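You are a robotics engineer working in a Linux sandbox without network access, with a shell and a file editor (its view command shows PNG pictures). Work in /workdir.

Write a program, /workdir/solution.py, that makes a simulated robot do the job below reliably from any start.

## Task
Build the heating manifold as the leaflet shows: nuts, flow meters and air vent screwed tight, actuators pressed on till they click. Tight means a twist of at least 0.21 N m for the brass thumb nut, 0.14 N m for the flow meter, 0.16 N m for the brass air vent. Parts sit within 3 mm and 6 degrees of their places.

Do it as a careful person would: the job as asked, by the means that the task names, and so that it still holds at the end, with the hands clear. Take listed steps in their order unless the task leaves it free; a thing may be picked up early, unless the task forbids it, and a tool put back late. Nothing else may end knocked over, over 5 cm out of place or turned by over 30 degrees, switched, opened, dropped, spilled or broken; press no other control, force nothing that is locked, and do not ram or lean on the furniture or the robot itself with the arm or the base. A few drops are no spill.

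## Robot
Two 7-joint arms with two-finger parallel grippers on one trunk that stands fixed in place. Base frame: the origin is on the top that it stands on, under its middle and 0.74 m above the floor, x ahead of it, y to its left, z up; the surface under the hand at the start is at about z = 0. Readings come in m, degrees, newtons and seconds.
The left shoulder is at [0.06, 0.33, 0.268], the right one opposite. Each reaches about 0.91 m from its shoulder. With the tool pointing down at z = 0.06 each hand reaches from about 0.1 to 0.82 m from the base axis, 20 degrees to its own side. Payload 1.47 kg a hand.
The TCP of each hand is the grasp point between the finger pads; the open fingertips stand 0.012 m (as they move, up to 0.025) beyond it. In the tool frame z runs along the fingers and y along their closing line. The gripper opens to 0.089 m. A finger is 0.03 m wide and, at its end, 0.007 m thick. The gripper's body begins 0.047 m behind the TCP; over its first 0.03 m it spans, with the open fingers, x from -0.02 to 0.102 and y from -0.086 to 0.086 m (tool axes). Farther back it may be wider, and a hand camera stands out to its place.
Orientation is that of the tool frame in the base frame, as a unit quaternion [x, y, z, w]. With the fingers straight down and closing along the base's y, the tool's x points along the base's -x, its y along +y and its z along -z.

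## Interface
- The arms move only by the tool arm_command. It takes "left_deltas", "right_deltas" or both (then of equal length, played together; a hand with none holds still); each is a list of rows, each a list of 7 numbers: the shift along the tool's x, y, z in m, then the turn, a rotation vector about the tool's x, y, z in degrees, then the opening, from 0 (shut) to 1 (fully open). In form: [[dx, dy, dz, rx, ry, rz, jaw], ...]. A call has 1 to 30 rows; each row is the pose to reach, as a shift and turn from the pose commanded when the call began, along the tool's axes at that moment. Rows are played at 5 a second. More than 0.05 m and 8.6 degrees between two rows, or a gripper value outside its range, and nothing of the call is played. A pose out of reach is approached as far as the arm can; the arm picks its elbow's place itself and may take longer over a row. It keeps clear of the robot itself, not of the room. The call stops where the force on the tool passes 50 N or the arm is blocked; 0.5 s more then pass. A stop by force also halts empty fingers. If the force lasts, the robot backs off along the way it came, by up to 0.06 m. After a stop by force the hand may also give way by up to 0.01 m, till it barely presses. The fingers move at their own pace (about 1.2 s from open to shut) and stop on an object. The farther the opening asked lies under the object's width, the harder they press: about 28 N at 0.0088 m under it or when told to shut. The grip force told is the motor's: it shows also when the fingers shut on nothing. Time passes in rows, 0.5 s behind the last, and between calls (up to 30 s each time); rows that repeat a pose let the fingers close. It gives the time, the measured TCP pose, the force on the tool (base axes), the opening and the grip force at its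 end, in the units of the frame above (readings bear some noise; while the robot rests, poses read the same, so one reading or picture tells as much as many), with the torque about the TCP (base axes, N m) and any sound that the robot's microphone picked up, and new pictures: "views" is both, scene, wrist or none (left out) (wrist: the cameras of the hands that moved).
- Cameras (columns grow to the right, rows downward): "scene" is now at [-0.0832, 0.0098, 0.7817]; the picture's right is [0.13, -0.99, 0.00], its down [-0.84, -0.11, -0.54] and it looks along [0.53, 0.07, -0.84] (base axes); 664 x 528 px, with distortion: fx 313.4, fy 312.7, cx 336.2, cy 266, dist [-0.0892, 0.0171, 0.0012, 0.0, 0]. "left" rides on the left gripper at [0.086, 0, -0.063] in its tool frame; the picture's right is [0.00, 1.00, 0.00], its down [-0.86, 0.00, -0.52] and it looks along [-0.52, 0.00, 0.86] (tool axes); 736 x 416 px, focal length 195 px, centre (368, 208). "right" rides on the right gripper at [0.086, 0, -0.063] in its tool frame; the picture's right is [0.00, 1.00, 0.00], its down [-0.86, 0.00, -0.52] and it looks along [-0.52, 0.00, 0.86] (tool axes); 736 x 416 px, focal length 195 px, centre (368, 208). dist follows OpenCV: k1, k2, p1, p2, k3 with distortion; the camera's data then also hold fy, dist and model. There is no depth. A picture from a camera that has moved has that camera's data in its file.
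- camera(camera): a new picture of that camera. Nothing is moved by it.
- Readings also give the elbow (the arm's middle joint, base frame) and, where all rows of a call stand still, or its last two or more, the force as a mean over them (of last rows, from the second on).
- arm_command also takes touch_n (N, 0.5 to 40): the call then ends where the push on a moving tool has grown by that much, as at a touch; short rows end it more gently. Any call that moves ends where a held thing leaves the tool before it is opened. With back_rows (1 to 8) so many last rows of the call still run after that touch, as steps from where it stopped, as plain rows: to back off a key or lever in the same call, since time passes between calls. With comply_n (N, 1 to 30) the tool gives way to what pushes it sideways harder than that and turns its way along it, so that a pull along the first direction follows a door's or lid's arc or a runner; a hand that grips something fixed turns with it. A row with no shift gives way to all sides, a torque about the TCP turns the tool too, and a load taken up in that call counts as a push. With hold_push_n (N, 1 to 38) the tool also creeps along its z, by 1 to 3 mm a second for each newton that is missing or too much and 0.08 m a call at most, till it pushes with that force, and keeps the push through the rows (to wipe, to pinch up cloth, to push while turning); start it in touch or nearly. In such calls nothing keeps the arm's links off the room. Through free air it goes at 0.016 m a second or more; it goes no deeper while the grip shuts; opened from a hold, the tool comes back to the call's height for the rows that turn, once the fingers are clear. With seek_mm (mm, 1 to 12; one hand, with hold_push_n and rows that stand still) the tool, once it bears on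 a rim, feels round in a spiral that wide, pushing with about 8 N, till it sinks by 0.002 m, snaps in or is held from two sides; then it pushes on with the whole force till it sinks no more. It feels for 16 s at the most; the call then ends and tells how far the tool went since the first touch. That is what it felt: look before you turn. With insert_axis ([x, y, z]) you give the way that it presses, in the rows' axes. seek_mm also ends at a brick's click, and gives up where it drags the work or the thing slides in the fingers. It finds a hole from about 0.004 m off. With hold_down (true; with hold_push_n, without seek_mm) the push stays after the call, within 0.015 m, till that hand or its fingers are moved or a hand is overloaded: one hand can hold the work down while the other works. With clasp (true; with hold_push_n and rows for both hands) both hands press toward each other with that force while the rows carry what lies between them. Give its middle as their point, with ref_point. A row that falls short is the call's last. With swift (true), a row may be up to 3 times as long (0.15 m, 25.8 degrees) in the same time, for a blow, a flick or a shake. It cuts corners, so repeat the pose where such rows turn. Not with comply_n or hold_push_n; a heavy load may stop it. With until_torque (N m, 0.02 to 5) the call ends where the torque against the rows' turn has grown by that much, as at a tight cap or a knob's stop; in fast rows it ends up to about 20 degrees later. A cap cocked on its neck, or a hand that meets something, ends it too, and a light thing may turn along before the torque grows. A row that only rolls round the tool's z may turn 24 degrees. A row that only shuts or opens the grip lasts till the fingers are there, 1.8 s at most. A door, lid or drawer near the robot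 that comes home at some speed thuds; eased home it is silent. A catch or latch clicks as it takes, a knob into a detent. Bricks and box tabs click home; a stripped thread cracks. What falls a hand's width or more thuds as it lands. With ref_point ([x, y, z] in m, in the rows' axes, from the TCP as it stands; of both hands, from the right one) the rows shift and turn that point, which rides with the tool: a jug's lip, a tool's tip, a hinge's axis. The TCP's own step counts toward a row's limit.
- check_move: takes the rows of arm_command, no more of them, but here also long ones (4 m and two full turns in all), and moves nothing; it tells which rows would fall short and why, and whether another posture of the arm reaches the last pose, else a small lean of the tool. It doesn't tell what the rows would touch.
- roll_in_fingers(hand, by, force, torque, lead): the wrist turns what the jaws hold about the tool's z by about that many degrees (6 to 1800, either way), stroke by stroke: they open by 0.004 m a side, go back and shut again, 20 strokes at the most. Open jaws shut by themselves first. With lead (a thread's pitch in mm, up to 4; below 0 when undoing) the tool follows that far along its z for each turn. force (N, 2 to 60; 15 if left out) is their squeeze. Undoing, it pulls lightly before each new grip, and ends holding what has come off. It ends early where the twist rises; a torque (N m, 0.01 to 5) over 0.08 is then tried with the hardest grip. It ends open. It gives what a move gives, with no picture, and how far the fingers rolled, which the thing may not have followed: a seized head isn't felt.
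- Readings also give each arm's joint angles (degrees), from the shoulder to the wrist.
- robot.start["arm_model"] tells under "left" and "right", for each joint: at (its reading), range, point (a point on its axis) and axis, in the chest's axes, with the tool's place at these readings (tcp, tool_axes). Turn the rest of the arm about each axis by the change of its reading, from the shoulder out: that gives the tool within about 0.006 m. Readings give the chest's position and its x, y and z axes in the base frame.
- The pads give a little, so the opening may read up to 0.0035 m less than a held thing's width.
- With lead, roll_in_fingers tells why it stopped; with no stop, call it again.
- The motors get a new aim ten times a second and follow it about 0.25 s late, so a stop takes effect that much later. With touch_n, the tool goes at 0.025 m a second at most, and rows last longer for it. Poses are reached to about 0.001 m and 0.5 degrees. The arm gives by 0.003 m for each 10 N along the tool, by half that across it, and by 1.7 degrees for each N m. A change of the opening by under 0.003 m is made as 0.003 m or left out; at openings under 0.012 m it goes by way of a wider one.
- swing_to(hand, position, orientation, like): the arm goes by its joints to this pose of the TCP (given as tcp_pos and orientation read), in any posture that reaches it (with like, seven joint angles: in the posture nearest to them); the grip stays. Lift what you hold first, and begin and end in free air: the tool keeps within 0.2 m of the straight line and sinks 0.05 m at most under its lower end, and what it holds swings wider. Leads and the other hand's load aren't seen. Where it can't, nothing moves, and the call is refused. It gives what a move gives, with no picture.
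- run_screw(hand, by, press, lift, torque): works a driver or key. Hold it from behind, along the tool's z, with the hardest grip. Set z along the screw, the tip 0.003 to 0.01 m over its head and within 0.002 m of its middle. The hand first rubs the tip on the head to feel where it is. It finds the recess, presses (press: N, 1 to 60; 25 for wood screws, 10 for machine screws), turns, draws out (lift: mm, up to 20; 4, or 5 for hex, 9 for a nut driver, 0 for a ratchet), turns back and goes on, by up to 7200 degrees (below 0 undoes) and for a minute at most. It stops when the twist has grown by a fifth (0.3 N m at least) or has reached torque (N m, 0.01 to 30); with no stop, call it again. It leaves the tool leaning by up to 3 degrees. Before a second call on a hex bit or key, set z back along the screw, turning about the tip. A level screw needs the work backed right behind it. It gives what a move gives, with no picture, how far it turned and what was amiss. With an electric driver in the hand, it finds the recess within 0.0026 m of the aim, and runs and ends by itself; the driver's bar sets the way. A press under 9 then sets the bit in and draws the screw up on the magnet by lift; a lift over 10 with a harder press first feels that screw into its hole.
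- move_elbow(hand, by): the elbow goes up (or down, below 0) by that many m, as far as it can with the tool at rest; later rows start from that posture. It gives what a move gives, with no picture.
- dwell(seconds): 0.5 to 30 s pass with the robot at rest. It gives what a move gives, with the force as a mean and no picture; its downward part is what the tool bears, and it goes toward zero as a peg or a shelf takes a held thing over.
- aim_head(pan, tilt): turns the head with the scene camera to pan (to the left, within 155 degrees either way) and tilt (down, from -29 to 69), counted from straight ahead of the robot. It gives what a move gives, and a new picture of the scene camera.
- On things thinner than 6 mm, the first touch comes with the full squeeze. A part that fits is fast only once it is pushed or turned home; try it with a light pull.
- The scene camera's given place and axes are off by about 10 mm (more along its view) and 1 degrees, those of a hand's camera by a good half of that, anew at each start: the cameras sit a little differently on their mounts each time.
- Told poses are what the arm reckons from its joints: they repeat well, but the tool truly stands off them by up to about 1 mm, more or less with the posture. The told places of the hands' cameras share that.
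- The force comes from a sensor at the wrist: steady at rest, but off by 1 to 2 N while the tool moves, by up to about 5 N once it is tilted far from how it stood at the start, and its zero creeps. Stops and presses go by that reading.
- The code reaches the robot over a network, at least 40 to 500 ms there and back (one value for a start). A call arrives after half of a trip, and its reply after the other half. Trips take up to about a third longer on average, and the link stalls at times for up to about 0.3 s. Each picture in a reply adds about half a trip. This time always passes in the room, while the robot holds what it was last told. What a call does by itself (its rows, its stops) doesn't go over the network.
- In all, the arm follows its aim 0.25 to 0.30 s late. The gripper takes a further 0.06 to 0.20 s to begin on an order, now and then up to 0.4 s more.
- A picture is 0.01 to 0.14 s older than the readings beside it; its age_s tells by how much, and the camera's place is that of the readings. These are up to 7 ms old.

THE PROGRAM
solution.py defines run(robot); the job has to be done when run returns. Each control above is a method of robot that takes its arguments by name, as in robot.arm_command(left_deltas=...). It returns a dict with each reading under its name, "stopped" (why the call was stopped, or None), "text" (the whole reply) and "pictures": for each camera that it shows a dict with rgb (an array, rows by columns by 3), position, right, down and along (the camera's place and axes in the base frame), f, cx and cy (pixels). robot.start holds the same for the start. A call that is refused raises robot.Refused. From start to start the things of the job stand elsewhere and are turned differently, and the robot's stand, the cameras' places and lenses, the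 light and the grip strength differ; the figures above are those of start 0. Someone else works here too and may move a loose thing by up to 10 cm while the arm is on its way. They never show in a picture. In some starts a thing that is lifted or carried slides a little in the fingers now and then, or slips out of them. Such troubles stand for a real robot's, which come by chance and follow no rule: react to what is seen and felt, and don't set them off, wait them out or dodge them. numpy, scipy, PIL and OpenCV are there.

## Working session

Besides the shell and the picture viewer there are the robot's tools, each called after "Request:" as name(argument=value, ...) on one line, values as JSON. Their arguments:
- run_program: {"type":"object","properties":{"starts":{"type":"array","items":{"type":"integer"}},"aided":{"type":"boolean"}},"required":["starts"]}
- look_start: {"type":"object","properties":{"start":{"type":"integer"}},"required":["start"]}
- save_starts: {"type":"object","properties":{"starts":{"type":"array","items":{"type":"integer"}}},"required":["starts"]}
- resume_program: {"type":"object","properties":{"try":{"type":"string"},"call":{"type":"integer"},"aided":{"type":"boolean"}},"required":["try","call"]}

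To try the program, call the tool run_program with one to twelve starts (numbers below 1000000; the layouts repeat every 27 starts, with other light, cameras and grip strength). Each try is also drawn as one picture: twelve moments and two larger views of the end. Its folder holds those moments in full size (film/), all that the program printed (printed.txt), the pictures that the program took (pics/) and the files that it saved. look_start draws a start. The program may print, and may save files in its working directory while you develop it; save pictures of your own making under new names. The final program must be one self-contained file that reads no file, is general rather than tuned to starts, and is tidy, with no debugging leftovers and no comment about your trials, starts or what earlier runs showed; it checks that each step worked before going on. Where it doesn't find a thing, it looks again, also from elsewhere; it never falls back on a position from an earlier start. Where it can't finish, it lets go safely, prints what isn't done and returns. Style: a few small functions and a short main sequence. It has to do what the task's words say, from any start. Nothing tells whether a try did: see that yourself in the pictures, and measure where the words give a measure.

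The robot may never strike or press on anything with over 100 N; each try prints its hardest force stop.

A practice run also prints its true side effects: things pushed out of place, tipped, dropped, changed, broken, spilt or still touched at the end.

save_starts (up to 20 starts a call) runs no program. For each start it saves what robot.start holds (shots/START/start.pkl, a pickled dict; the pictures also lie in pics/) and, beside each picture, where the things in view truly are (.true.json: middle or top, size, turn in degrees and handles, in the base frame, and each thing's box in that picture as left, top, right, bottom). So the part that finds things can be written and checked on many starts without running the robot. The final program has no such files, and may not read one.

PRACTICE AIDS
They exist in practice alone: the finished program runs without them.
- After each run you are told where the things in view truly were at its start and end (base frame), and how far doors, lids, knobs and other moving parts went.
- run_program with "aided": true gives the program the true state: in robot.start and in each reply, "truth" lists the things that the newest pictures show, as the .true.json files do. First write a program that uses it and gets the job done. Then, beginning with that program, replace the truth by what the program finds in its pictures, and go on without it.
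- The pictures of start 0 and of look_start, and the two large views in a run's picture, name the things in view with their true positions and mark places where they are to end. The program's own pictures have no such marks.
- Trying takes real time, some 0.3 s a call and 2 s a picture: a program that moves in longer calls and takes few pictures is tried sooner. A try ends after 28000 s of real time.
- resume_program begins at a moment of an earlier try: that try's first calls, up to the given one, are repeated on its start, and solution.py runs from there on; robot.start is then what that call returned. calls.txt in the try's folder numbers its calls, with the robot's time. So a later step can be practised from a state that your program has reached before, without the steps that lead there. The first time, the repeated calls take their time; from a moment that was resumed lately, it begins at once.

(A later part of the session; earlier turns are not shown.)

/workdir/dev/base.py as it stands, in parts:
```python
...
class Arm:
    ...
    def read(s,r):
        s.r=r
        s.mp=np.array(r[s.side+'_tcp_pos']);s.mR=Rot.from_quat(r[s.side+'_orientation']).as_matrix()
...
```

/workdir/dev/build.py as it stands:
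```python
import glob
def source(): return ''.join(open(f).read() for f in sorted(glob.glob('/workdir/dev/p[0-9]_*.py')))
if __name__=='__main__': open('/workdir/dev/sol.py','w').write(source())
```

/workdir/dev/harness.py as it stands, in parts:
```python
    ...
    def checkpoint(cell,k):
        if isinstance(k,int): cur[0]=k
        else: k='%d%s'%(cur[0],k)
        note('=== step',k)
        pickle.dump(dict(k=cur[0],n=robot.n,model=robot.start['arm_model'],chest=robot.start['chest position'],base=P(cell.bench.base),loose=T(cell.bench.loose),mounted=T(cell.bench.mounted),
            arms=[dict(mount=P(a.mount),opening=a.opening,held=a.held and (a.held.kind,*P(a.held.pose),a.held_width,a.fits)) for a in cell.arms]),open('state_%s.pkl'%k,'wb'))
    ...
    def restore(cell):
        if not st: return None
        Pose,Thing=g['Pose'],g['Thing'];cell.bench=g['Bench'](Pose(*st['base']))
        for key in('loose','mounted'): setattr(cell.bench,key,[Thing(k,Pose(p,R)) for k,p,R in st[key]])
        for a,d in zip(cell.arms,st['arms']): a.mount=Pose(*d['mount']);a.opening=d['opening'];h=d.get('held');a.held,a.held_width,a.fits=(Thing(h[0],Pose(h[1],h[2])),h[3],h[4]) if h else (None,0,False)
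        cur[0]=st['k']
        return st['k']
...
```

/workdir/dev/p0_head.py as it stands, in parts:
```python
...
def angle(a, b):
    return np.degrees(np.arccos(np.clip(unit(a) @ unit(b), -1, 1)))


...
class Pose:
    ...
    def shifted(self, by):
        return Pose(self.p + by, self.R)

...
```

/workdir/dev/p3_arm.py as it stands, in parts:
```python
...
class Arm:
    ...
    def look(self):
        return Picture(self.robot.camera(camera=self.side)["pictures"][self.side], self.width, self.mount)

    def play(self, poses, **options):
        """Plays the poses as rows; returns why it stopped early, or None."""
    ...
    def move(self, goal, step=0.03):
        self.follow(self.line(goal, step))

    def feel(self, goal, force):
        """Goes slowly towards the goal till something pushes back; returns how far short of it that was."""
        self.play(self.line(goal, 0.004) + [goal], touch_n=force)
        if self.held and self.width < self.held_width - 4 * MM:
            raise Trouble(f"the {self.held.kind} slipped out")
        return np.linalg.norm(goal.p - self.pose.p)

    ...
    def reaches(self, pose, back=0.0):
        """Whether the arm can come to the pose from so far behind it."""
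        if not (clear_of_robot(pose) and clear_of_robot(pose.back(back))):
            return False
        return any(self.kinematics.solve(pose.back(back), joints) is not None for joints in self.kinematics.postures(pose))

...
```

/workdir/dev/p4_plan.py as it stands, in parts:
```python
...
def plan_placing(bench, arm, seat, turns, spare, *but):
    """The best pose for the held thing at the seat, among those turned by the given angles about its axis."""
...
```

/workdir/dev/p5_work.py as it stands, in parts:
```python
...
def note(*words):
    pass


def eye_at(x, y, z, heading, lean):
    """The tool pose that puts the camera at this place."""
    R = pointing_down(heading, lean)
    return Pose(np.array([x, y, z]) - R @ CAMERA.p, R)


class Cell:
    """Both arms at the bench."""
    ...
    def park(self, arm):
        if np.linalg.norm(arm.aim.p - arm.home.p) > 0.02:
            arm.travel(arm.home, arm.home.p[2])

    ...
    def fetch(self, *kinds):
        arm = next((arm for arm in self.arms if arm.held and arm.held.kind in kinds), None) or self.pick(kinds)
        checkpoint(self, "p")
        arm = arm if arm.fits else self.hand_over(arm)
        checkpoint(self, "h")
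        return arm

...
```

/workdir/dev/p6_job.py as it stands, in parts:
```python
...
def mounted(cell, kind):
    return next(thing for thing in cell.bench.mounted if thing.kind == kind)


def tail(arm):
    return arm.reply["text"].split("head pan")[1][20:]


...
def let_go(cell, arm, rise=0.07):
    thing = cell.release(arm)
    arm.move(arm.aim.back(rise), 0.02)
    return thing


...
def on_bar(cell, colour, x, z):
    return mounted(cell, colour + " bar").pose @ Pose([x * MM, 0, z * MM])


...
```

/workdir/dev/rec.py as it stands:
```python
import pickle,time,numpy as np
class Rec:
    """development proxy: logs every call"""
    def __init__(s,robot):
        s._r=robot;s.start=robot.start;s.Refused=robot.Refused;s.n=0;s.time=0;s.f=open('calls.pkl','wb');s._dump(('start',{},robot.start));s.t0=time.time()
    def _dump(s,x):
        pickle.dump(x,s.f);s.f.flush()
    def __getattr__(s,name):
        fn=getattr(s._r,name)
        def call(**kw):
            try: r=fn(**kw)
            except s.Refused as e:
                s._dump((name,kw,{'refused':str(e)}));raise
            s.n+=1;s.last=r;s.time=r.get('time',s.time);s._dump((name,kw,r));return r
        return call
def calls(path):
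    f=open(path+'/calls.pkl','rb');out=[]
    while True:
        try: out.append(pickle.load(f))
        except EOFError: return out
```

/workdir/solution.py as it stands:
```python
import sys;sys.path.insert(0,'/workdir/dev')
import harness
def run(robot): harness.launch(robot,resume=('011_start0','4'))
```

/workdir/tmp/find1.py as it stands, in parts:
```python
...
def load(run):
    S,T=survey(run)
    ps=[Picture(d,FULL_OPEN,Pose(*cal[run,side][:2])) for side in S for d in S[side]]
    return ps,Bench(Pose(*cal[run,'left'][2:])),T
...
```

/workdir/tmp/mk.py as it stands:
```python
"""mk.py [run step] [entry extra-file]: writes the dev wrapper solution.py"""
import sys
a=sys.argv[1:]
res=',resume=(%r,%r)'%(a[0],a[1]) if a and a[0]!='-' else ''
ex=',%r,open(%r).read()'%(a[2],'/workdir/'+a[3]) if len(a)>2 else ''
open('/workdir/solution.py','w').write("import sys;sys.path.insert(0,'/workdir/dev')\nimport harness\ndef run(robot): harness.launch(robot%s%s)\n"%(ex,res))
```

View /workdir/tmp/a.png

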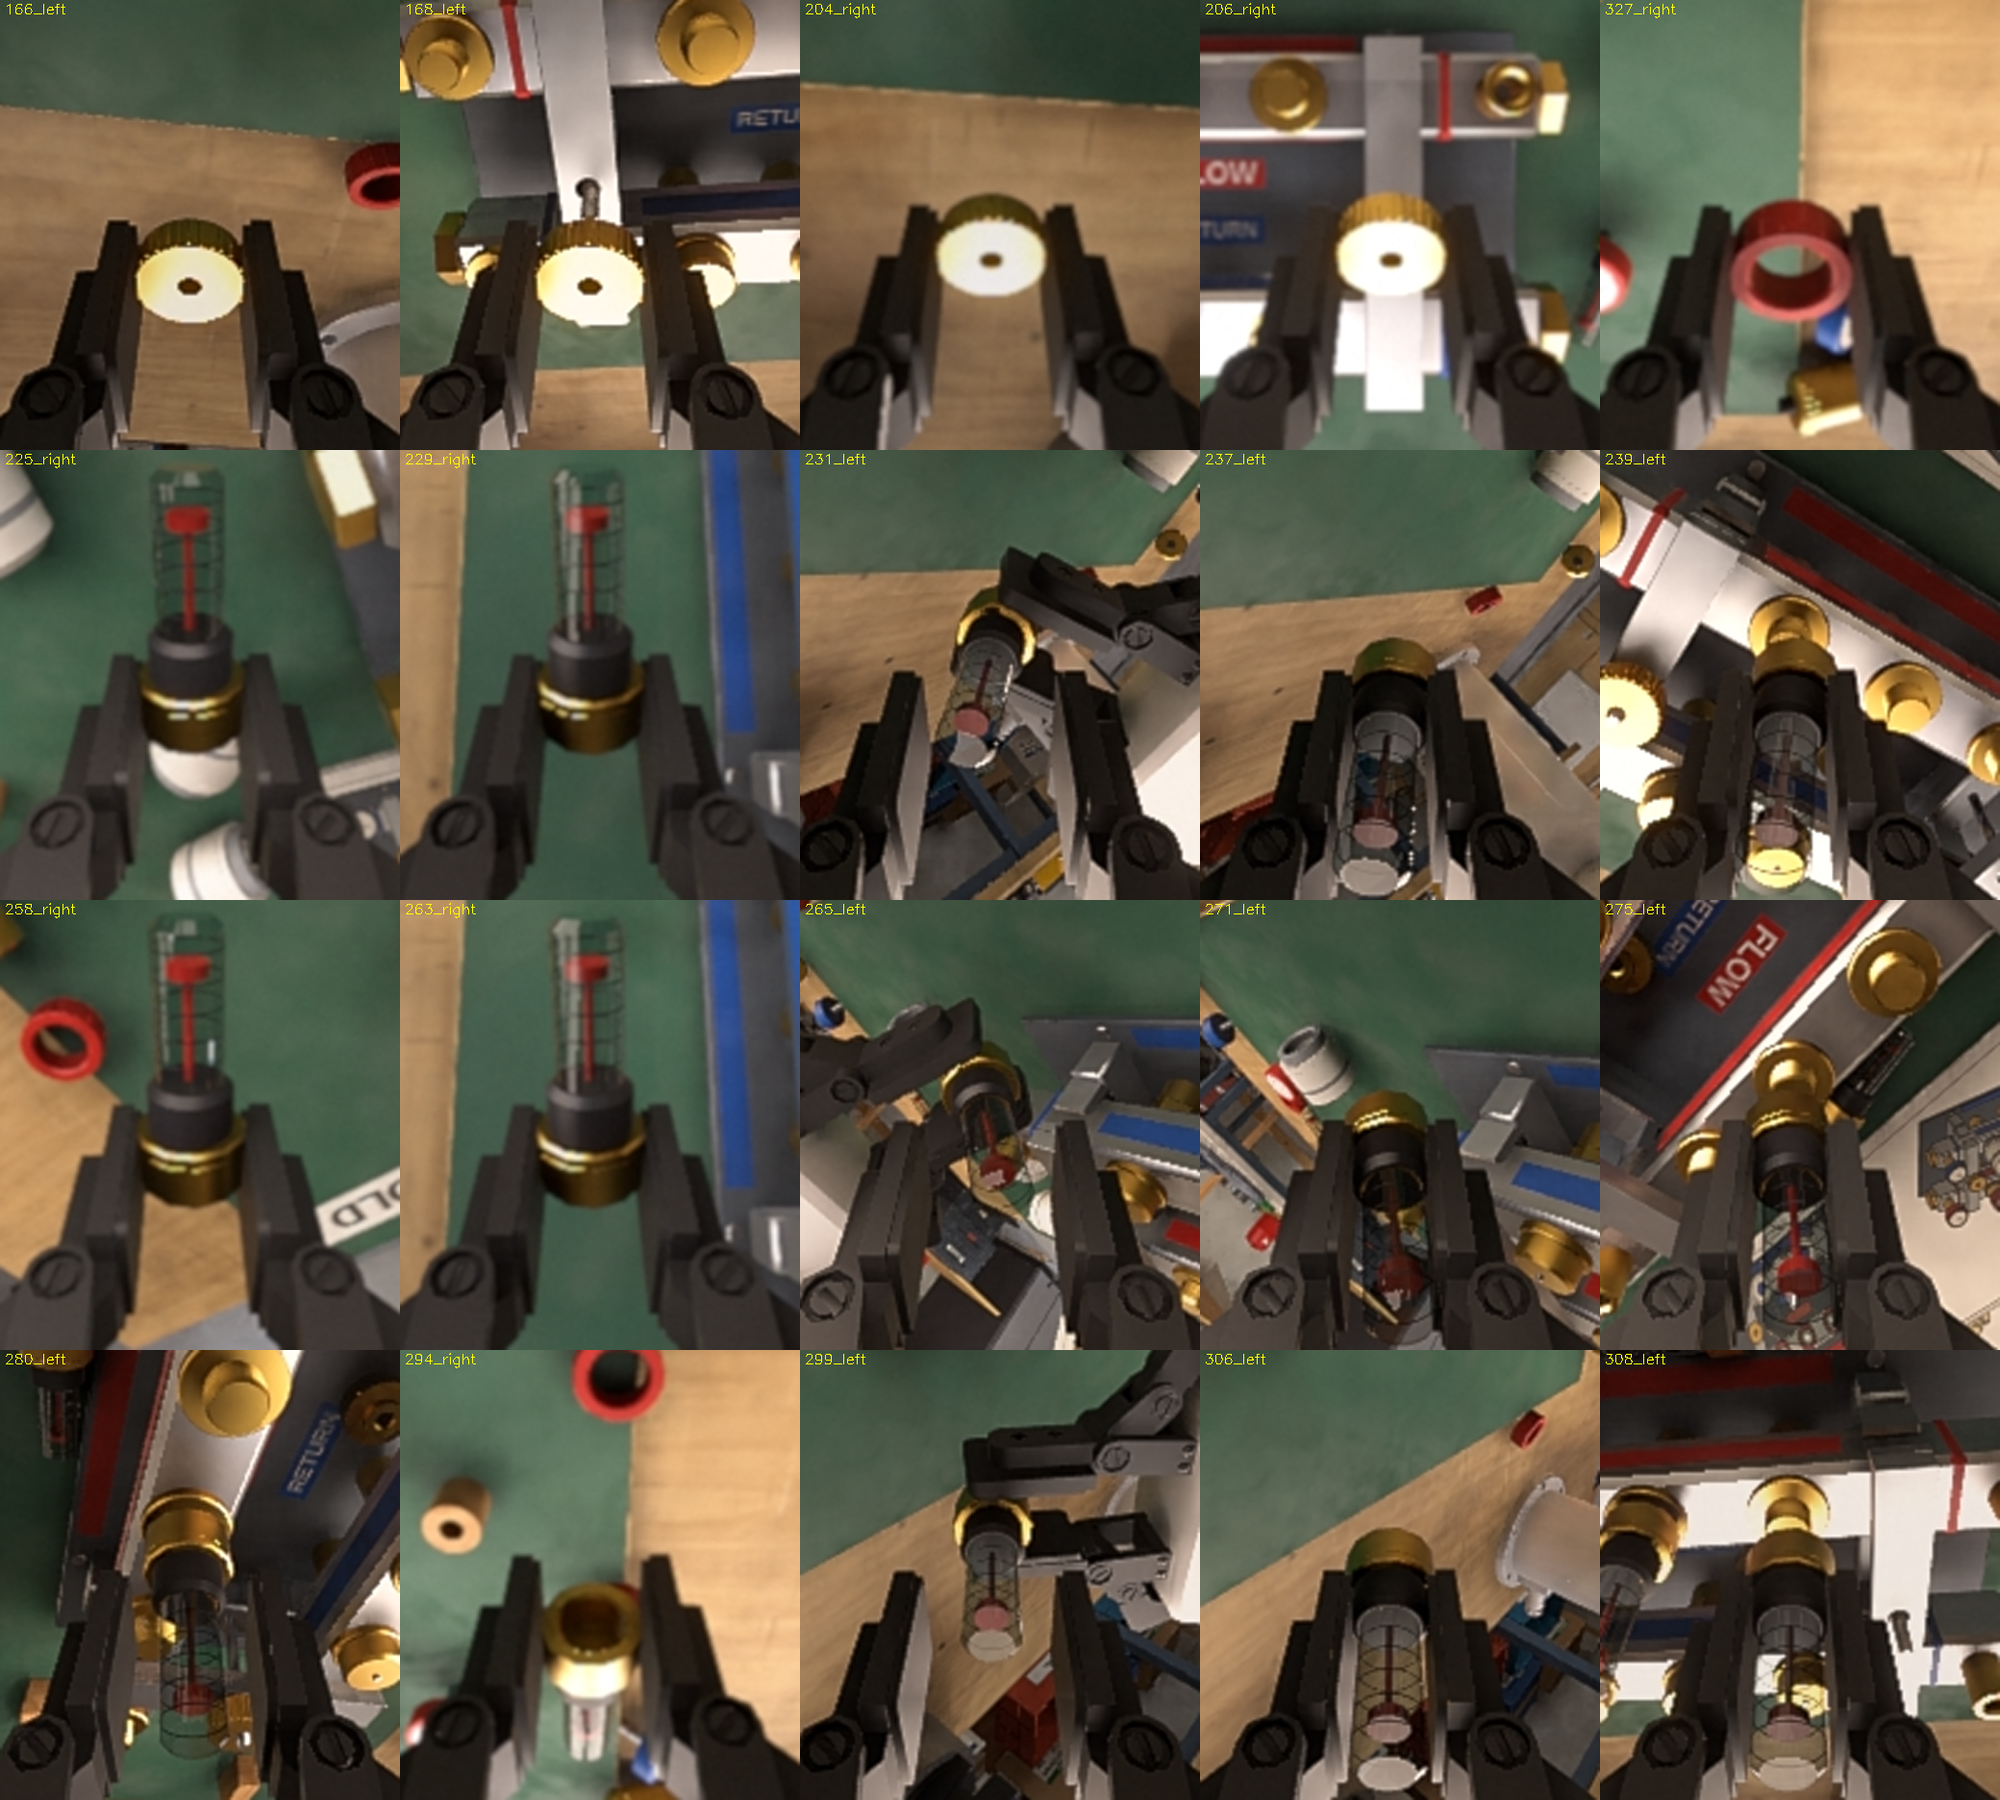

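```bash
cd /workdir
cat > tmp/ex1.py <<'EOF'
NAMES={'red bar':'red flow bar','blue bar':'blue return bar','strap':'clamp strap','collar':'red lock collar','nut':'brass thumb nut','meter':'flow meter','vent':'brass air vent','actuator':'white actuator'}
def truth(arm,kind,near):
    r=arm.robot.camera(camera=arm.side)
    ts=[t for t in r['truth'] if t['name']==NAMES.get(kind,kind) and np.linalg.norm(t['centre']-near)<0.05]
    t=min(ts,key=lambda t:np.linalg.norm(t['centre']-near)) if ts else None
    return t and (t['centre'],'tilt',t['tilt'],'yaw',t['yaw'],t['foot_top_z'])
def check_hold(self,arm):
    picture=arm.look()
    note('hold',arm.held.kind,arm.pose(arm.held.middle)/MM,angle((arm.pose@arm.held.pose).axis,Z),[(t['centre'],t['tilt']) for t in arm.robot.last['truth'] if np.linalg.norm(t['centre']-arm.pose(arm.held.middle))<0.012],arm.width)
    return picture
Cell.check_hold=check_hold
def state(arm,seat,label):
    p=(arm.pose@arm.held.pose).p-seat.p
    note(label,p/MM,'F',arm.force,'T',np.array(arm.reply[arm.side+'_torque']),'w',arm.width/MM,tail(arm)[:110])
def study(cell,kind,seat,above,off):
    arm=cell.fetch(kind)
    goal=plan_placing(cell.bench,arm,seat,range(0,360,15),0.010)
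    tool=lambda h,dx=0: goal.shifted(Z*h+X*dx)@arm.held.pose.inv()
    cell.go(arm,tool(above));cell.check_hold(arm)
    for dx in off:
        arm.move(tool(above,dx));arm.feel(tool(0.008,dx),4);state(arm,seat,'touch dx %.1f'%(dx/MM))
        if dx!=off[-1]: arm.move(tool(above,dx))
    note(truth(arm,kind,arm.pose(arm.held.middle)))
    return arm
def seek(arm,seat,n=8):
    arm.play([arm.aim]*10,hold_push_n=n,seek_mm=4,insert_axis=(-arm.aim.R[2]).tolist());state(arm,seat,'seek')
    note(truth(arm,arm.held.kind,arm.pose(arm.held.middle)))
def screw(cell,arm,seat,torque):
    kind=arm.held.kind
    for k in range(8):
        why=arm.call("roll_in_fingers",hand=arm.side,by=240,force=20,torque=torque,lead=1.0);arm.aim,arm.opening=arm.pose,arm.width
        state(arm,seat,'roll');note(truth(arm,kind,arm.pose(arm.held.middle)))
        if why: break
    cell.bench.mounted.append(let_go(cell,arm).at(seat.shifted(Z*0.022)));arm.look()
def press(cell,arm,seat,forces,z):
    kind=arm.held.kind
    for n in forces:
        arm.play([arm.aim]*8,hold_push_n=n);state(arm,seat,'press %d'%n)
    arm.play([arm.aim]*6,hold_push_n=2);state(arm,seat,'ease')
    mid=arm.pose(arm.held.middle)
    cell.bench.mounted.append(let_go(cell,arm).at(seat.shifted(Z*z)));note(truth(arm,kind,mid))
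def exp(robot):
    cell=Cell(robot);restore(cell)
    seat=on_bar(cell,'red',-50,0);checkpoint(cell,6)
    arm=study(cell,'meter',seat,0.042,[0.005,0.002,0]);seek(arm,seat);checkpoint(cell,'s');screw(cell,arm,seat,0.2)
    checkpoint(cell,7)
    arm=study(cell,'collar',seat,0.095,[0]);press(cell,arm,seat,[5,10,20],0.037)
    seat=on_bar(cell,'red',VENT_PORT,0);checkpoint(cell,8)
    arm=study(cell,'vent',seat,0.04,[0.005,0.002,0]);seek(arm,seat);checkpoint(cell,'s');screw(cell,arm,seat,0.23)
    seat=on_bar(cell,'blue',0,0);checkpoint(cell,9)
    arm=study(cell,'actuator',seat,0.044,[0.005,0.002,0]);press(cell,arm,seat,[5,10,15,20,25,30,38],0.02)
    seat=on_bar(cell,'red',WELL,0);checkpoint(cell,10)
    arm=study(cell,'red thermometer',seat,0.046,[0.004,0]);seek(arm,seat);press(cell,arm,seat,[5,10,20],0.016)
    cell.park(arm)
EOF
python3 tmp/mk.py 014_start0 5 exp tmp/ex1.py
```

```text
(no output)
```

Request:
resume_program(try="014_start0", call=150, aided=true)

```text
start 0: the program ran to its end; ended at 566 s after 25 calls; force stops 0; side effects: mf meter1 is still touched; picture: runs/015_start0/film.png
truly, at the start (base frame, m): red flow bar middle [0.485, 0.441, 0.047], turned 11.0 degrees; blue return bar middle [0.286, 0.373, 0.047], turned 90.0 degrees; clamp strap middle [0.199, 0.256, 0.012], turned -159.0 degrees; clamp strap middle [0.245, -0.055, 0.014], turned 65.0 degrees; red lock collar middle [0.194, -0.279, 0.011], turned -122.0 degrees; red lock collar middle [0.417, -0.375, 0.016], turned 8.0 degrees; red lock collar middle [0.534, -0.372, 0.016], turned -156.0 degrees; red thermometer middle [0.358, -0.29, 0.025], turned -60.0 degrees; blue thermometer middle [0.313, -0.394, 0.012], turned 174.0 degrees; brass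 thumb nut middle [0.195, 0.089, 0.009], turned -163.0 degrees; brass thumb nut middle [0.209, -0.198, 0.016], turned -128.0 degrees; flow meter middle [0.531, -0.31, 0.02], turned -157.0 degrees; flow meter middle [0.365, -0.143, 0.02], turned -143.0 degrees; flow meter middle [0.464, -0.362, 0.02], turned 99.0 degrees; brass air vent middle [0.248, -0.394, 0.02], turned -60.0 degrees; white actuator middle [0.334, -0.208, 0.03], turned 87.0 degrees
truly, at the end (base frame, m): red flow bar middle [0.454, 0.05, 0.061], turned -90.0 degrees; blue return bar middle [0.364, 0.05, 0.06], turned -90.0 degrees; clamp strap middle [0.407, -0.039, 0.08], turned 90.0 degrees; clamp strap middle [0.407, 0.139, 0.079], turned 91.0 degrees; red lock collar middle [0.194, -0.279, 0.011], turned -122.0 degrees; red lock collar middle [0.417, -0.375, 0.016], turned 8.0 degrees; red lock collar middle [0.534, -0.372, 0.016], turned -156.0 degrees; red thermometer middle [0.358, -0.29, 0.025], turned -60.0 degrees; blue thermometer middle [0.313, -0.394, 0.012], turned 174.0 degrees; brass thumb nut middle [0.195, 0.089, 0.009], turned -163.0 degrees; brass thumb nut middle [0.408, 0.138, 0.094], turned -166.0 degrees; flow meter middle [0.531, -0.31, 0.02], turned -157.0 degrees; flow meter middle [0.27, 0.014, 0.123], turned -105.0 degrees; flow meter middle [0.464, -0.362, 0.02], turned 99.0 degrees; brass air vent middle [0.248, -0.395, 0.02], turned -60.0 degrees; white actuator middle [0.334, -0.208, 0.03], turned 87.0 degrees
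2,[0.005,0.002,0]);seek(arm,seat);checkpoint(cell,'s');screw(cell,arm,seat,0.2)
  File "src.py", line 1404, in study
    cell.go(arm,tool(above));cell.check_hold(arm)
                ~~~~^^^^^^^
  File "src.py", line 1403, in <lambda>
    tool=lambda h,dx=0: goal.shifted(Z*h+X*dx)@arm.held.pose.inv()
                        ^^^^^^^^^^^^
AttributeError: 'NoneType' object has no attribute 'shifted'

calls 175 sim 566 real 86 cpu 3
```

```bash
cd /workdir; cut -c1-300 runs/015_start0/notes.txt | grep -v EXC; sed -i 's/    goal=plan_placing(cell.bench,arm,seat,range(0,360,15),0.010)/    goal=plan_placing(cell.bench,arm,seat.shifted(Z*(above-0.018 if kind!="collar" else 0.04)),range(0,360,15),0.010);goal=Pose(seat.p,goal.R)/' tmp/ex1.py; python3 tmp/mk.py 015_start0 6h exp tmp/ex1.py
```

```text
[152 510s] === step 6
[157 524s] take meter right [0.366, -0.142, 0.02] lean 97 tool 0.00389 cost 75
[163 536s] hold meter [366.3, -142.4, 90.2] 97.1 [([0.365, -0.142, 0.09], 97)] 0.0256
[163 536s] === step 6p
[167 550s] hold meter [269.8, 12.8, 121.6] 48.4 [([0.27, 0.014, 0.123], 48)] 0.0256
[169 552s] handover sees [0.392, -0.32, -0.065] 0.808 [1.6, 0.37]
[171 557s] forces [0.1, 0.1, 0.4] [-1.3, -2.2, 0.0]
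[175 566s] hold meter [270.2, 12.9, 121.5] 48.4 [([0.27, 0.014, 0.123], 48)] 0.0196
[175 566s] === step 6h
```

Request:
resume_program(try="015_start0", call=175, aided=true)

```text
start 0: the program ran to its end; ended at 1115 s after 180 calls; force stops 0; side effects: none; picture: runs/016_start0/film.png
truly, at the start (base frame, m): red flow bar middle [0.485, 0.441, 0.047], turned 11.0 degrees; blue return bar middle [0.286, 0.373, 0.047], turned 90.0 degrees; clamp strap middle [0.199, 0.256, 0.012], turned -159.0 degrees; clamp strap middle [0.245, -0.055, 0.014], turned 65.0 degrees; red lock collar middle [0.194, -0.279, 0.011], turned -122.0 degrees; red lock collar middle [0.417, -0.375, 0.016], turned 8.0 degrees; red lock collar middle [0.534, -0.372, 0.016], turned -156.0 degrees; red thermometer middle [0.358, -0.29, 0.025], turned -60.0 degrees; blue thermometer middle [0.313, -0.394, 0.012], turned 174.0 degrees; brass thumb nut middle [0.195, 0.089, 0.009], turned -163.0 degrees; brass thumb nut middle [0.209, -0.198, 0.016], turned -128.0 degrees; flow meter middle [0.531, -0.31, 0.02], turned -157.0 degrees; flow meter middle [0.365, -0.143, 0.02], turned -143.0 degrees; flow meter middle [0.464, -0.362, 0.02], turned 99.0 degrees; brass air vent middle [0.248, -0.394, 0.02], turned -60.0 degrees; white actuator middle [0.334, -0.208, 0.03], turned 87.0 degrees
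truly, at the end (base frame, m): red flow bar middle [0.452, 0.051, 0.061], turned -89.0 degrees; blue return bar middle [0.363, 0.05, 0.06], turned -89.0 degrees; clamp strap middle [0.408, -0.038, 0.08], turned 91.0 degrees; clamp strap middle [0.405, 0.14, 0.079], turned 91.0 degrees; red lock collar middle [0.194, -0.279, 0.011], turned -123.0 degrees; red lock collar middle [0.451, 0.101, 0.102], turned 4.0 degrees; red lock collar middle [0.534, -0.372, 0.016], turned -156.0 degrees; red thermometer middle [0.454, -0.078, 0.095], turned -51.0 degrees; blue thermometer middle [0.313, -0.394, 0.012], turned 174.0 degrees; brass thumb nut middle [0.195, 0.089, 0.009], turned -163.0 degrees; brass thumb nut middle [0.406, 0.139, 0.094], turned -165.0 degrees; flow meter middle [0.532, -0.31, 0.02], turned -157.0 degrees; flow meter middle [0.452, 0.101, 0.112], turned -99.0 degrees; flow meter middle [0.464, -0.362, 0.02], turned 99.0 degrees; brass air vent middle [0.45, 0.179, 0.109], turned -73.0 degrees; white actuator middle [0.362, 0.05, 0.107], turned -148.0 degrees
calls 355 sim 1115 real 1356 cpu 8
```

```bash
cd /workdir; cut -c1-260 runs/016_start0/notes.txt | grep -v EXC | sed 's/stopped in row [0-9]* (\(left\|right\) hand): the force on the tool changed.*/TOUCH/'
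```

```text
[177 569s] === step 6
[177 569s] === step 6p
[177 569s] === step 6h
[181 576s] hold meter [453.5, 100.0, 133.9] 0.229 [([0.453, 0.1, 0.136], 1)] 0.0196
[183 579s] touch dx 5.0 [5.4, -0.4, 27.6] F [0.0, 0.1, 0.6] T [0.01, 0.0, 0.02] w 19.6 TOUCH
[186 584s] touch dx 2.0 [0.1, 0.5, 22.4] F [-2.9, 0.4, 2.7] T [0.06, 0.06, 0.03] w 19.6 TOUCH
[189 588s] touch dx 0.0 [0.8, 0.0, 27.1] F [0.0, 0.2, 0.1] T [0.01, 0.02, 0.03] w 19.6 TOUCH
[190 588s] ([0.454, 0.099, 0.121], 'tilt', 2, 'yaw', -105.0, [0.09, 0.153])
[191 596s] seek [0.5, 0.7, 22.6] F [0.5, 0.3, 0.7] T [-0.02, 0.06, 0.02] w 19.6 stopped in row 10 (left hand): it sank and bears again, or is held from two sides; the commanded pose is now t
[192 596s] ([0.454, 0.1, 0.117], 'tilt', 0, 'yaw', -106.0, [0.086, 0.148])
[192 596s] === step 6s
[193 623s] roll [0.0, 1.6, 21.8] F [0.2, -0.1, 0.2] T [0.04, -0.01, 0.03] w 29.2 fingers rolled: 240.0 | strokes: 3
[194 623s] ([0.454, 0.1, 0.116], 'tilt', 0, 'yaw', 14.0, [0.085, 0.147])
[195 642s] roll [0.5, 0.9, 20.8] F [0.2, 0.2, 0.3] T [-0.01, 0.01, 0.03] w 29.2 fingers rolled: 240.0 | strokes: 3
[196 642s] ([0.454, 0.1, 0.115], 'tilt', 0, 'yaw', 134.0, [0.084, 0.146])
[197 660s] roll [0.5, 0.9, 20.2] F [0.3, 0.2, 0.2] T [-0.02, 0.02, 0.03] w 29.2 fingers rolled: 240.0 | strokes: 2
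[198 660s] ([0.454, 0.1, 0.114], 'tilt', 0, 'yaw', -106.0, [0.083, 0.145])
[199 687s] roll [0.8, 0.7, 18.8] F [0.4, 0.3, 0.6] T [-0.03, 0.03, 0.02] w 29.2 fingers rolled: 240.0 | strokes: 3
[200 687s] ([0.454, 0.1, 0.113], 'tilt', 0, 'yaw', 13.0, [0.082, 0.144])
[201 703s] roll [0.6, 0.8, 18.4] F [0.3, 0.0, 0.4] T [0.01, 0.01, 0.02] w 29.2 fingers rolled: 85.0 | strokes: 3 | stopped: the twist at the wrist rose to the torque asked for
[202 703s] ([0.454, 0.1, 0.112], 'tilt', 0, 'yaw', -100.0, [0.081, 0.143])
[205 707s] === step 7
[211 722s] take collar right [0.418, -0.374, 0.015] lean 0.00342 tool 0.00342 cost 0
[217 733s] hold collar [417.4, -374.0, 85.4] 0.229 [([0.416, -0.375, 0.085], 0)] 0.03
[217 733s] === step 7p
[217 733s] === step 7h
[219 738s] hold collar [453.8, 99.0, 163.0] 0.584 [([0.453, 0.098, 0.163], 1)] 0.03
[221 744s] touch dx 0.0 [0.5, 0.4, 43.0] F [0.3, -0.1, -0.3] T [0.12, 0.0, 0.01] w 30 TOUCH
[222 744s] ([0.453, 0.099, 0.111], 'tilt', 1, 'yaw', 2.0, [0.104, 0.117])
[223 746s] press 5 [0.6, 0.6, 34.1] F [0.7, 1.2, 4.5] T [0.09, -0.07, 0.01] w 30 
[224 749s] press 10 [0.7, 0.6, 34.0] F [-1.0, -1.1, 9.7] T [-0.01, -0.04, 0.02] w 30 
[225 752s] press 20 [0.9, 0.9, 33.9] F [-4.7, -6.2, 20.3] T [-0.08, 0.09, 0.02] w 30 
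[226 754s] ease [0.6, 0.6, 34.0] F [1.6, 2.0, 1.4] T [0.15, -0.06, 0.01] w 30 
[229 757s] ([0.454, 0.099, 0.102], 'tilt', 0, 'yaw', 3.0, [0.095, 0.108])
[229 757s] === step 8
[233 766s] take vent right [0.249, -0.395, 0.016] lean 77 tool 25 cost 116
[239 778s] hold vent [245.5, -411.3, 82.1] 77.2 [([0.246, -0.411, 0.086], 72)] 0.0304
[239 778s] === step 8p
[243 792s] hold vent [269.5, -3.6, 105.1] 51.2 [([0.27, -0.005, 0.109], 46)] 0.0304
[245 794s] handover sees [-2.4, -4.2, 0.2] 1.37 [1.45, 0.42]
[247 800s] forces [1.3, -2.4, 5.5] [-2.3, 0.3, -6.2]
[251 809s] hold vent [269.0, -5.1, 107.0] 51.3 [([0.269, -0.003, 0.104], 47)] 0.0316
[251 809s] === step 8h
[255 816s] hold vent [452.6, 176.1, 128.6] 0.472 [([0.453, 0.177, 0.129], 4)] 0.0312
[257 820s] touch dx 5.0 [5.6, 0.3, 29.1] F [0.1, 0.5, 0.3] T [-0.02, -0.01, 0.04] w 30.8 TOUCH
[260 825s] touch dx 2.0 [0.9, 1.3, 23.6] F [-1.2, 2.9, 1.6] T [-0.05, -0.08, 0.0] w 30.4 TOUCH
[263 829s] touch dx 0.0 [1.1, -1.3, 29.2] F [-0.1, 0.0, 0.5] T [0.01, -0.05, 0.02] w 30.4 TOUCH
[264 829s] ([0.454, 0.175, 0.119], 'tilt', 0, 'yaw', -80.0, [0.091, 0.147])
[265 836s] seek [-2.9, 3.1, 23.5] F [0.2, -0.2, 1.1] T [-0.04, -0.06, 0.02] w 30.4 stopped in row 10 (left hand): it sank and bears again, or is held from two sides; the commanded pose is now t
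[266 836s] ([0.45, 0.179, 0.114], 'tilt', 0, 'yaw', -80.0, [0.086, 0.142])
[266 836s] === step 8s
[267 864s] roll [-3.2, 2.9, 22.2] F [0.2, -0.1, 0.5] T [0.01, 0.0, 0.03] w 45.6 fingers rolled: 240.0 | strokes: 3
[268 864s] ([0.45, 0.179, 0.113], 'tilt', 0, 'yaw', 39.0, [0.085, 0.141])
[269 883s] roll [-3.6, 3.3, 22.0] F [0.1, 0.2, 0.3] T [-0.02, -0.01, 0.03] w 45.6 fingers rolled: 240.0 | strokes: 3
[270 883s] ([0.45, 0.179, 0.112], 'tilt', 0, 'yaw', 159.0, [0.084, 0.14])
[271 911s] roll [-3.8, 2.7, 21.0] F [0.3, -0.1, 0.6] T [0.04, 0.01, 0.01] w 45.6 fingers rolled: 240.0 | strokes: 3
[272 911s] ([0.45, 0.179, 0.111], 'tilt', 0, 'yaw', -81.0, [0.083, 0.139])
[273 931s] roll [-4.0, 2.4, 20.1] F [0.0, 0.0, 0.2] T [0.01, -0.02, 0.02] w 45.6 fingers rolled: 240.0 | strokes: 3
[274 931s] ([0.45, 0.179, 0.11], 'tilt', 0, 'yaw', 38.0, [0.082, 0.138])
[275 947s] roll [-4.0, 2.9, 19.2] F [-0.2, 0.0, 0.5] T [0.0, -0.05, 0.02] w 46.8 fingers rolled: 63.0 | strokes: 3 | stopped: the twist at the wrist rose to the torque asked for
[276 947s] ([0.45, 0.179, 0.109], 'tilt', 0, 'yaw', -73.0, [0.081, 0.137])
[279 951s] === step 9
[285 968s] take actuator right [0.334, -0.209, 0.03] lean 90 tool 0.00311 cost 75
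[291 980s] hold actuator [333.6, -208.1, 100.6] 90 [([0.334, -0.208, 0.101], 90)] 0.0416
[291 980s] === step 9p
[294 991s] hold actuator [268.8, -1.0, 120.3] 45.2 [([0.27, 0.0, 0.121], 45)] 0.0416
[296 994s] handover sees [0.951, -0.372, 0.505] 1.29 [1.79, 0.66]
[298 999s] forces [2.5, 0.3, 0.2] [-3.4, -2.2, -0.5]
[302 1008s] hold actuator [269.2, -1.1, 120.4] 45.3 [([0.268, 0.0, 0.12], 45)] 0.042
[302 1008s] === step 9h
[306 1015s] hold actuator [363.6, 49.3, 130.4] 0.162 [([0.364, 0.05, 0.131], 0)] 0.042
[308 1019s] touch dx 5.0 [4.9, 0.1, 28.8] F [-0.6, 0.3, 1.0] T [0.04, -0.01, 0.01] w 42 TOUCH
[311 1023s] touch dx 2.0 [1.8, 0.4, 28.8] F [-0.3, 0.3, 0.9] T [0.04, 0.0, 0.01] w 42 TOUCH
[314 1028s] touch dx 0.0 [-1.2, -0.1, 25.6] F [-0.7, -0.1, -0.3] T [0.0, 0.02, 0.01] w 42 TOUCH
[315 1028s] ([0.363, 0.05, 0.113], 'tilt', 1, 'yaw', -148.0, [0.088, 0.139])
[316 1031s] press 5 [-1.3, -0.1, 20.3] F [-4.9, 1.4, 4.6] T [0.11, 0.16, 0.02] w 42 
[317 1033s] press 10 [-1.3, -0.2, 20.2] F [-7.0, 3.5, 9.3] T [0.12, 0.16, 0.03] w 42 
[318 1036s] press 15 [-1.2, -0.2, 20.0] F [-8.6, 5.0, 13.8] T [0.2, 0.25, 0.02] w 42 
[319 1038s] press 20 [-1.1, -0.3, 19.9] F [-10.5, 6.7, 19.5] T [0.31, 0.38, 0.02] w 42 
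[320 1041s] press 25 [-1.9, -0.3, 18.8] F [-12.5, 8.9, 24.4] T [0.3, 0.44, -0.01] w 42 heard: snap
[321 1043s] press 30 [-1.9, -0.5, 18.7] F [-15.0, 11.4, 30.8] T [0.33, 0.5, -0.02] w 42 
[322 1046s] press 38 [-2.3, -1.8, 11.5] F [-17.8, 10.0, 33.9] T [0.32, 0.51, 0.0] w 42 
[323 1048s] ease [-2.3, -1.8, 11.3] F [-6.0, -0.1, 3.0] T [-0.07, 0.13, -0.14] w 42 
[326 1051s] ([0.362, 0.05, 0.107], 'tilt', 0, 'yaw', -148.0, [0.081, 0.132])
[326 1051s] === step 10
[331 1064s] take red thermometer right [0.358, -0.291, 0.024] lean 0.00252 tool 0.00252 cost 0
[337 1074s] hold red thermometer [357.2, -290.6, 94.5] 0.324 [([0.357, -0.29, 0.095], 1)] 0.036
[337 1074s] === step 10p
[337 1074s] === step 10h
[339 1078s] hold red thermometer [454.5, -77.5, 121.8] 0.513 [([0.455, -0.077, 0.123], 2)] 0.036
[341 1081s] touch dx 4.0 [4.0, 0.8, 36.5] F [0.6, -1.0, 0.4] T [0.07, 0.08, 0.03] w 36 TOUCH
[344 1087s] touch dx 0.0 [-0.9, 0.1, 17.7] F [-0.4, -0.3, 0.6] T [0.11, 0.07, 0.03] w 36 TOUCH
[345 1087s] ([0.454, -0.078, 0.095], 'tilt', 1, 'yaw', -53.0, [0.079, 0.111])
[346 1096s] seek [-0.8, 0.3, 17.7] F [0.1, -0.3, 0.0] T [0.12, 0.03, 0.03] w 36 stopped in row 10 (right hand): it sank and bears again, or is held from two sides; the commanded pose is now 
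[347 1096s] ([0.454, -0.077, 0.095], 'tilt', 2, 'yaw', -53.0, [0.078, 0.111])
[348 1099s] press 5 [-0.0, 0.5, 17.7] F [-2.3, -1.9, 6.0] T [0.02, 0.14, 0.03] w 36 
[349 1101s] press 10 [0.2, 0.5, 17.6] F [-2.6, -2.5, 9.2] T [-0.02, 0.13, 0.03] w 36 
[350 1104s] press 20 [0.6, 1.0, 17.4] F [-6.7, -4.6, 19.3] T [-0.18, 0.2, 0.01] w 36 
[351 1106s] ease [0.0, 0.5, 17.4] F [0.9, 0.5, 2.2] T [0.09, -0.03, 0.03] w 36 
[354 1109s] ([0.454, -0.078, 0.095], 'tilt', 0, 'yaw', -51.0, [0.079, 0.11])
```

```bash
cd /workdir
cat > tmp/ex2.py <<'EOF'
exec(open('/workdir/tmp/ex1.py').read())
def exp2(robot):
    cell=Cell(robot);restore(cell);arm=cell.arms[0];kind=arm.held.kind
    for t in (0.2,0.26,0.32,0.4,0.5,0.65,0.9):
        why=arm.call("roll_in_fingers",hand=arm.side,by=60,force=20,torque=t,lead=1.5)
        note(t,tail(arm),truth(arm,kind,arm.pose(arm.held.middle)))
EOF
python3 tmp/mk.py 016_start0 6s exp2 tmp/ex2.py; python3 -c "
import sys;sys.path.insert(0,'dev')
from rec import calls
r=calls('runs/016_start0')[320-175][2];print({k:v for k,v in r.items() if k not in('truth','text') and 'left' not in k and 'right' not in k})
for n,kw,r in calls('runs/016_start0')+calls('runs/014_start0')+calls('runs/011_start0'):
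    if 'heard' in r.get('text',''): print(n,r['time'],r['text'].split('heard')[1][:60])
print(calls('runs/016_start0')[265-175][2]['text'].split('head pan')[1])"
python3 - <<'EOF'
import json,glob,collections
T=collections.defaultdict(set)
for s in range(27):
    for f in glob.glob('/workdir/shots/%d/pics/*.true.json'%s):
        d=json.load(open(f));d=d if isinstance(d,list) else d.get('things',d)
        for t in d: T[t['name']].add(int(round(t.get('tilt',0)/5)*5))
for k,v in T.items(): print(k,sorted(v))
EOF
```

```text
{'stopped': None, 'time': 1040.7, 'chest position': [-0.0003, 0.0, 0.2681], 'chest axes': [[1.0, 0.0, 0.0003], [0.0, 1.0, 0.0], [-0.0003, 0.0, 1.0]], 'head pan, tilt': [7.3, 57.6], 'heard': 'snap', 'pictures': {}}
arm_command 1040.7 : snap
, tilt: [7.3, 57.6]
stopped in row 10 (left hand): it sank and bears again, or is held from two sides; the commanded pose is now the measured one
red flow bar [0, 5, 20, 95]
blue return bar [0, 5, 80]
clamp strap [0, 5, 10]
red lock collar [0, 15, 20, 25, 30, 35]
red thermometer [0, 5, 55, 90]
blue thermometer [0, 55, 180]
brass thumb nut [0, 15, 40, 45, 50]
flow meter [80, 85, 95, 100, 105, 110]
brass air vent [0, 70, 90, 105]
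white actuator [0, 70, 90]
```

Request:
resume_program(try="016_start0", call=202, aided=true)

```text
start 0: the program ran to its end; ended at 805 s after 16 calls; force stops 0; side effects: none; picture: runs/017_start0/film.png
truly, at the start (base frame, m): red flow bar middle [0.485, 0.441, 0.047], turned 11.0 degrees; blue return bar middle [0.286, 0.373, 0.047], turned 90.0 degrees; clamp strap middle [0.199, 0.256, 0.012], turned -159.0 degrees; clamp strap middle [0.245, -0.055, 0.014], turned 65.0 degrees; red lock collar middle [0.194, -0.279, 0.011], turned -122.0 degrees; red lock collar middle [0.417, -0.375, 0.016], turned 8.0 degrees; red lock collar middle [0.534, -0.372, 0.016], turned -156.0 degrees; red thermometer middle [0.358, -0.29, 0.025], turned -60.0 degrees; blue thermometer middle [0.313, -0.394, 0.012], turned 174.0 degrees; brass thumb nut middle [0.195, 0.089, 0.009], turned -163.0 degrees; brass thumb nut middle [0.209, -0.198, 0.016], turned -128.0 degrees; flow meter middle [0.531, -0.31, 0.02], turned -157.0 degrees; flow meter middle [0.365, -0.143, 0.02], turned -143.0 degrees; flow meter middle [0.464, -0.362, 0.02], turned 99.0 degrees; brass air vent middle [0.248, -0.394, 0.02], turned -60.0 degrees; white actuator middle [0.334, -0.208, 0.03], turned 87.0 degrees
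truly, at the end (base frame, m): red flow bar middle [0.454, 0.05, 0.061], turned -90.0 degrees; blue return bar middle [0.364, 0.05, 0.06], turned -90.0 degrees; clamp strap middle [0.409, -0.039, 0.08], turned 90.0 degrees; clamp strap middle [0.408, 0.139, 0.079], turned 91.0 degrees; red lock collar middle [0.194, -0.279, 0.011], turned -122.0 degrees; red lock collar middle [0.417, -0.375, 0.016], turned 8.0 degrees; red lock collar middle [0.534, -0.372, 0.016], turned -156.0 degrees; red thermometer middle [0.358, -0.29, 0.025], turned -60.0 degrees; blue thermometer middle [0.313, -0.394, 0.012], turned 174.0 degrees; brass thumb nut middle [0.195, 0.089, 0.009], turned -162.0 degrees; brass thumb nut middle [0.408, 0.138, 0.094], turned -166.0 degrees; flow meter middle [0.531, -0.31, 0.02], turned -157.0 degrees; flow meter middle [0.454, 0.1, 0.112], turned -105.0 degrees; flow meter middle [0.464, -0.362, 0.02], turned 99.0 degrees; brass air vent middle [0.249, -0.395, 0.02], turned -59.0 degrees; white actuator middle [0.334, -0.208, 0.03], turned 87.0 degrees
calls 208 sim 804 real 267 cpu 1
```

```bash
cd /workdir; cut -c1-260 runs/017_start0/notes.txt
```

```text
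[196 724s] 0.2 fingers rolled: 1.0 | strokes: 2 | stopped: the twist at the wrist rose to the torque asked for ([0.454, 0.1, 0.112], 'tilt', 0, 'yaw', -105.0, [0.081, 0.143])
[198 737s] 0.26 fingers rolled: 1.0 | strokes: 2 | stopped: the twist at the wrist rose to the torque asked for ([0.454, 0.1, 0.112], 'tilt', 0, 'yaw', -105.0, [0.081, 0.143])
[200 749s] 0.32 fingers rolled: 1.0 | strokes: 2 | stopped: the twist at the wrist rose to the torque asked for ([0.454, 0.1, 0.112], 'tilt', 0, 'yaw', -105.0, [0.081, 0.143])
[202 759s] 0.4 fingers rolled: 60.0 | strokes: 1 ([0.454, 0.1, 0.112], 'tilt', 0, 'yaw', -105.0, [0.081, 0.143])
[204 774s] 0.5 fingers rolled: 60.0 | strokes: 1 ([0.454, 0.1, 0.112], 'tilt', 0, 'yaw', -105.0, [0.081, 0.143])
[206 789s] 0.65 fingers rolled: 60.0 | strokes: 1 ([0.454, 0.1, 0.112], 'tilt', 0, 'yaw', -105.0, [0.081, 0.143])
[208 804s] 0.9 fingers rolled: 60.0 | strokes: 1 ([0.454, 0.1, 0.112], 'tilt', 0, 'yaw', -105.0, [0.081, 0.143])
```

```bash
cd /workdir
cat > tmp/cover.py <<'EOF'
import sys;sys.path.insert(0,'/workdir/dev')
import build,pickle,cv2,view
exec(build.source())
st=pickle.load(open('/workdir/shots/0/start.pkl','rb'))
class R:
    start=st;Refused=Exception
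    def dwell(s,**k): return dict(st,stopped=None)
arm=Arm(R(),'left')
for x,y in ((0.17,0.09),(0.27,0.27),(0.3,0.25),(0.2,0.2),(0.17,0.5),(0.33,0.44),(0.5,0.45),(0.47,0.25),(0.1,0.12),(0.22,0.3)):
    print(x,y,[(h,l) for h in (0,-45,-90,-135,180,90) for l in (12,) if arm.reaches(eye_at(x,y,0.27,h,l))])
from rec import calls
for n,kw,r in calls('/workdir/runs/009_start3'):
    if n=='camera' and kw['camera']=='left': p=r['pictures']['left'];print(np.round(p['position'],2),np.round(p['along'],2))
EOF
python3 tmp/cover.py
```

```text
0.17 0.09 [(0, 12), (-90, 12)]
0.27 0.27 [(-45, 12), (-90, 12), (90, 12)]
0.3 0.25 [(-45, 12), (-90, 12), (-135, 12), (90, 12)]
0.2 0.2 [(0, 12), (-90, 12)]
0.17 0.5 [(0, 12), (-45, 12), (90, 12)]
0.33 0.44 [(0, 12), (-45, 12), (-90, 12), (90, 12)]
0.5 0.45 [(-45, 12), (-90, 12), (-135, 12), (180, 12), (90, 12)]
0.47 0.25 [(-45, 12), (-90, 12), (-135, 12), (180, 12), (90, 12)]
0.1 0.12 [(0, 12), (-45, 12), (180, 12)]
0.22 0.3 []
[0.27 0.03 0.26] [ 0.52  0.   -0.86]
[0.36 0.13 0.25] [-0.   -0.33 -0.94]
[0.46 0.03 0.26] [-0.23  0.   -0.97]
[ 0.38 -0.04  0.25] [-0.    0.23 -0.97]
[0.2  0.13 0.26] [-0.28  0.01 -0.96]
[0.3  0.48 0.26] [-0.   -0.28 -0.96]
[0.46 0.42 0.26] [-0.   -0.28 -0.96]
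[0.44 0.24 0.26] [-0.   -0.28 -0.96]
```

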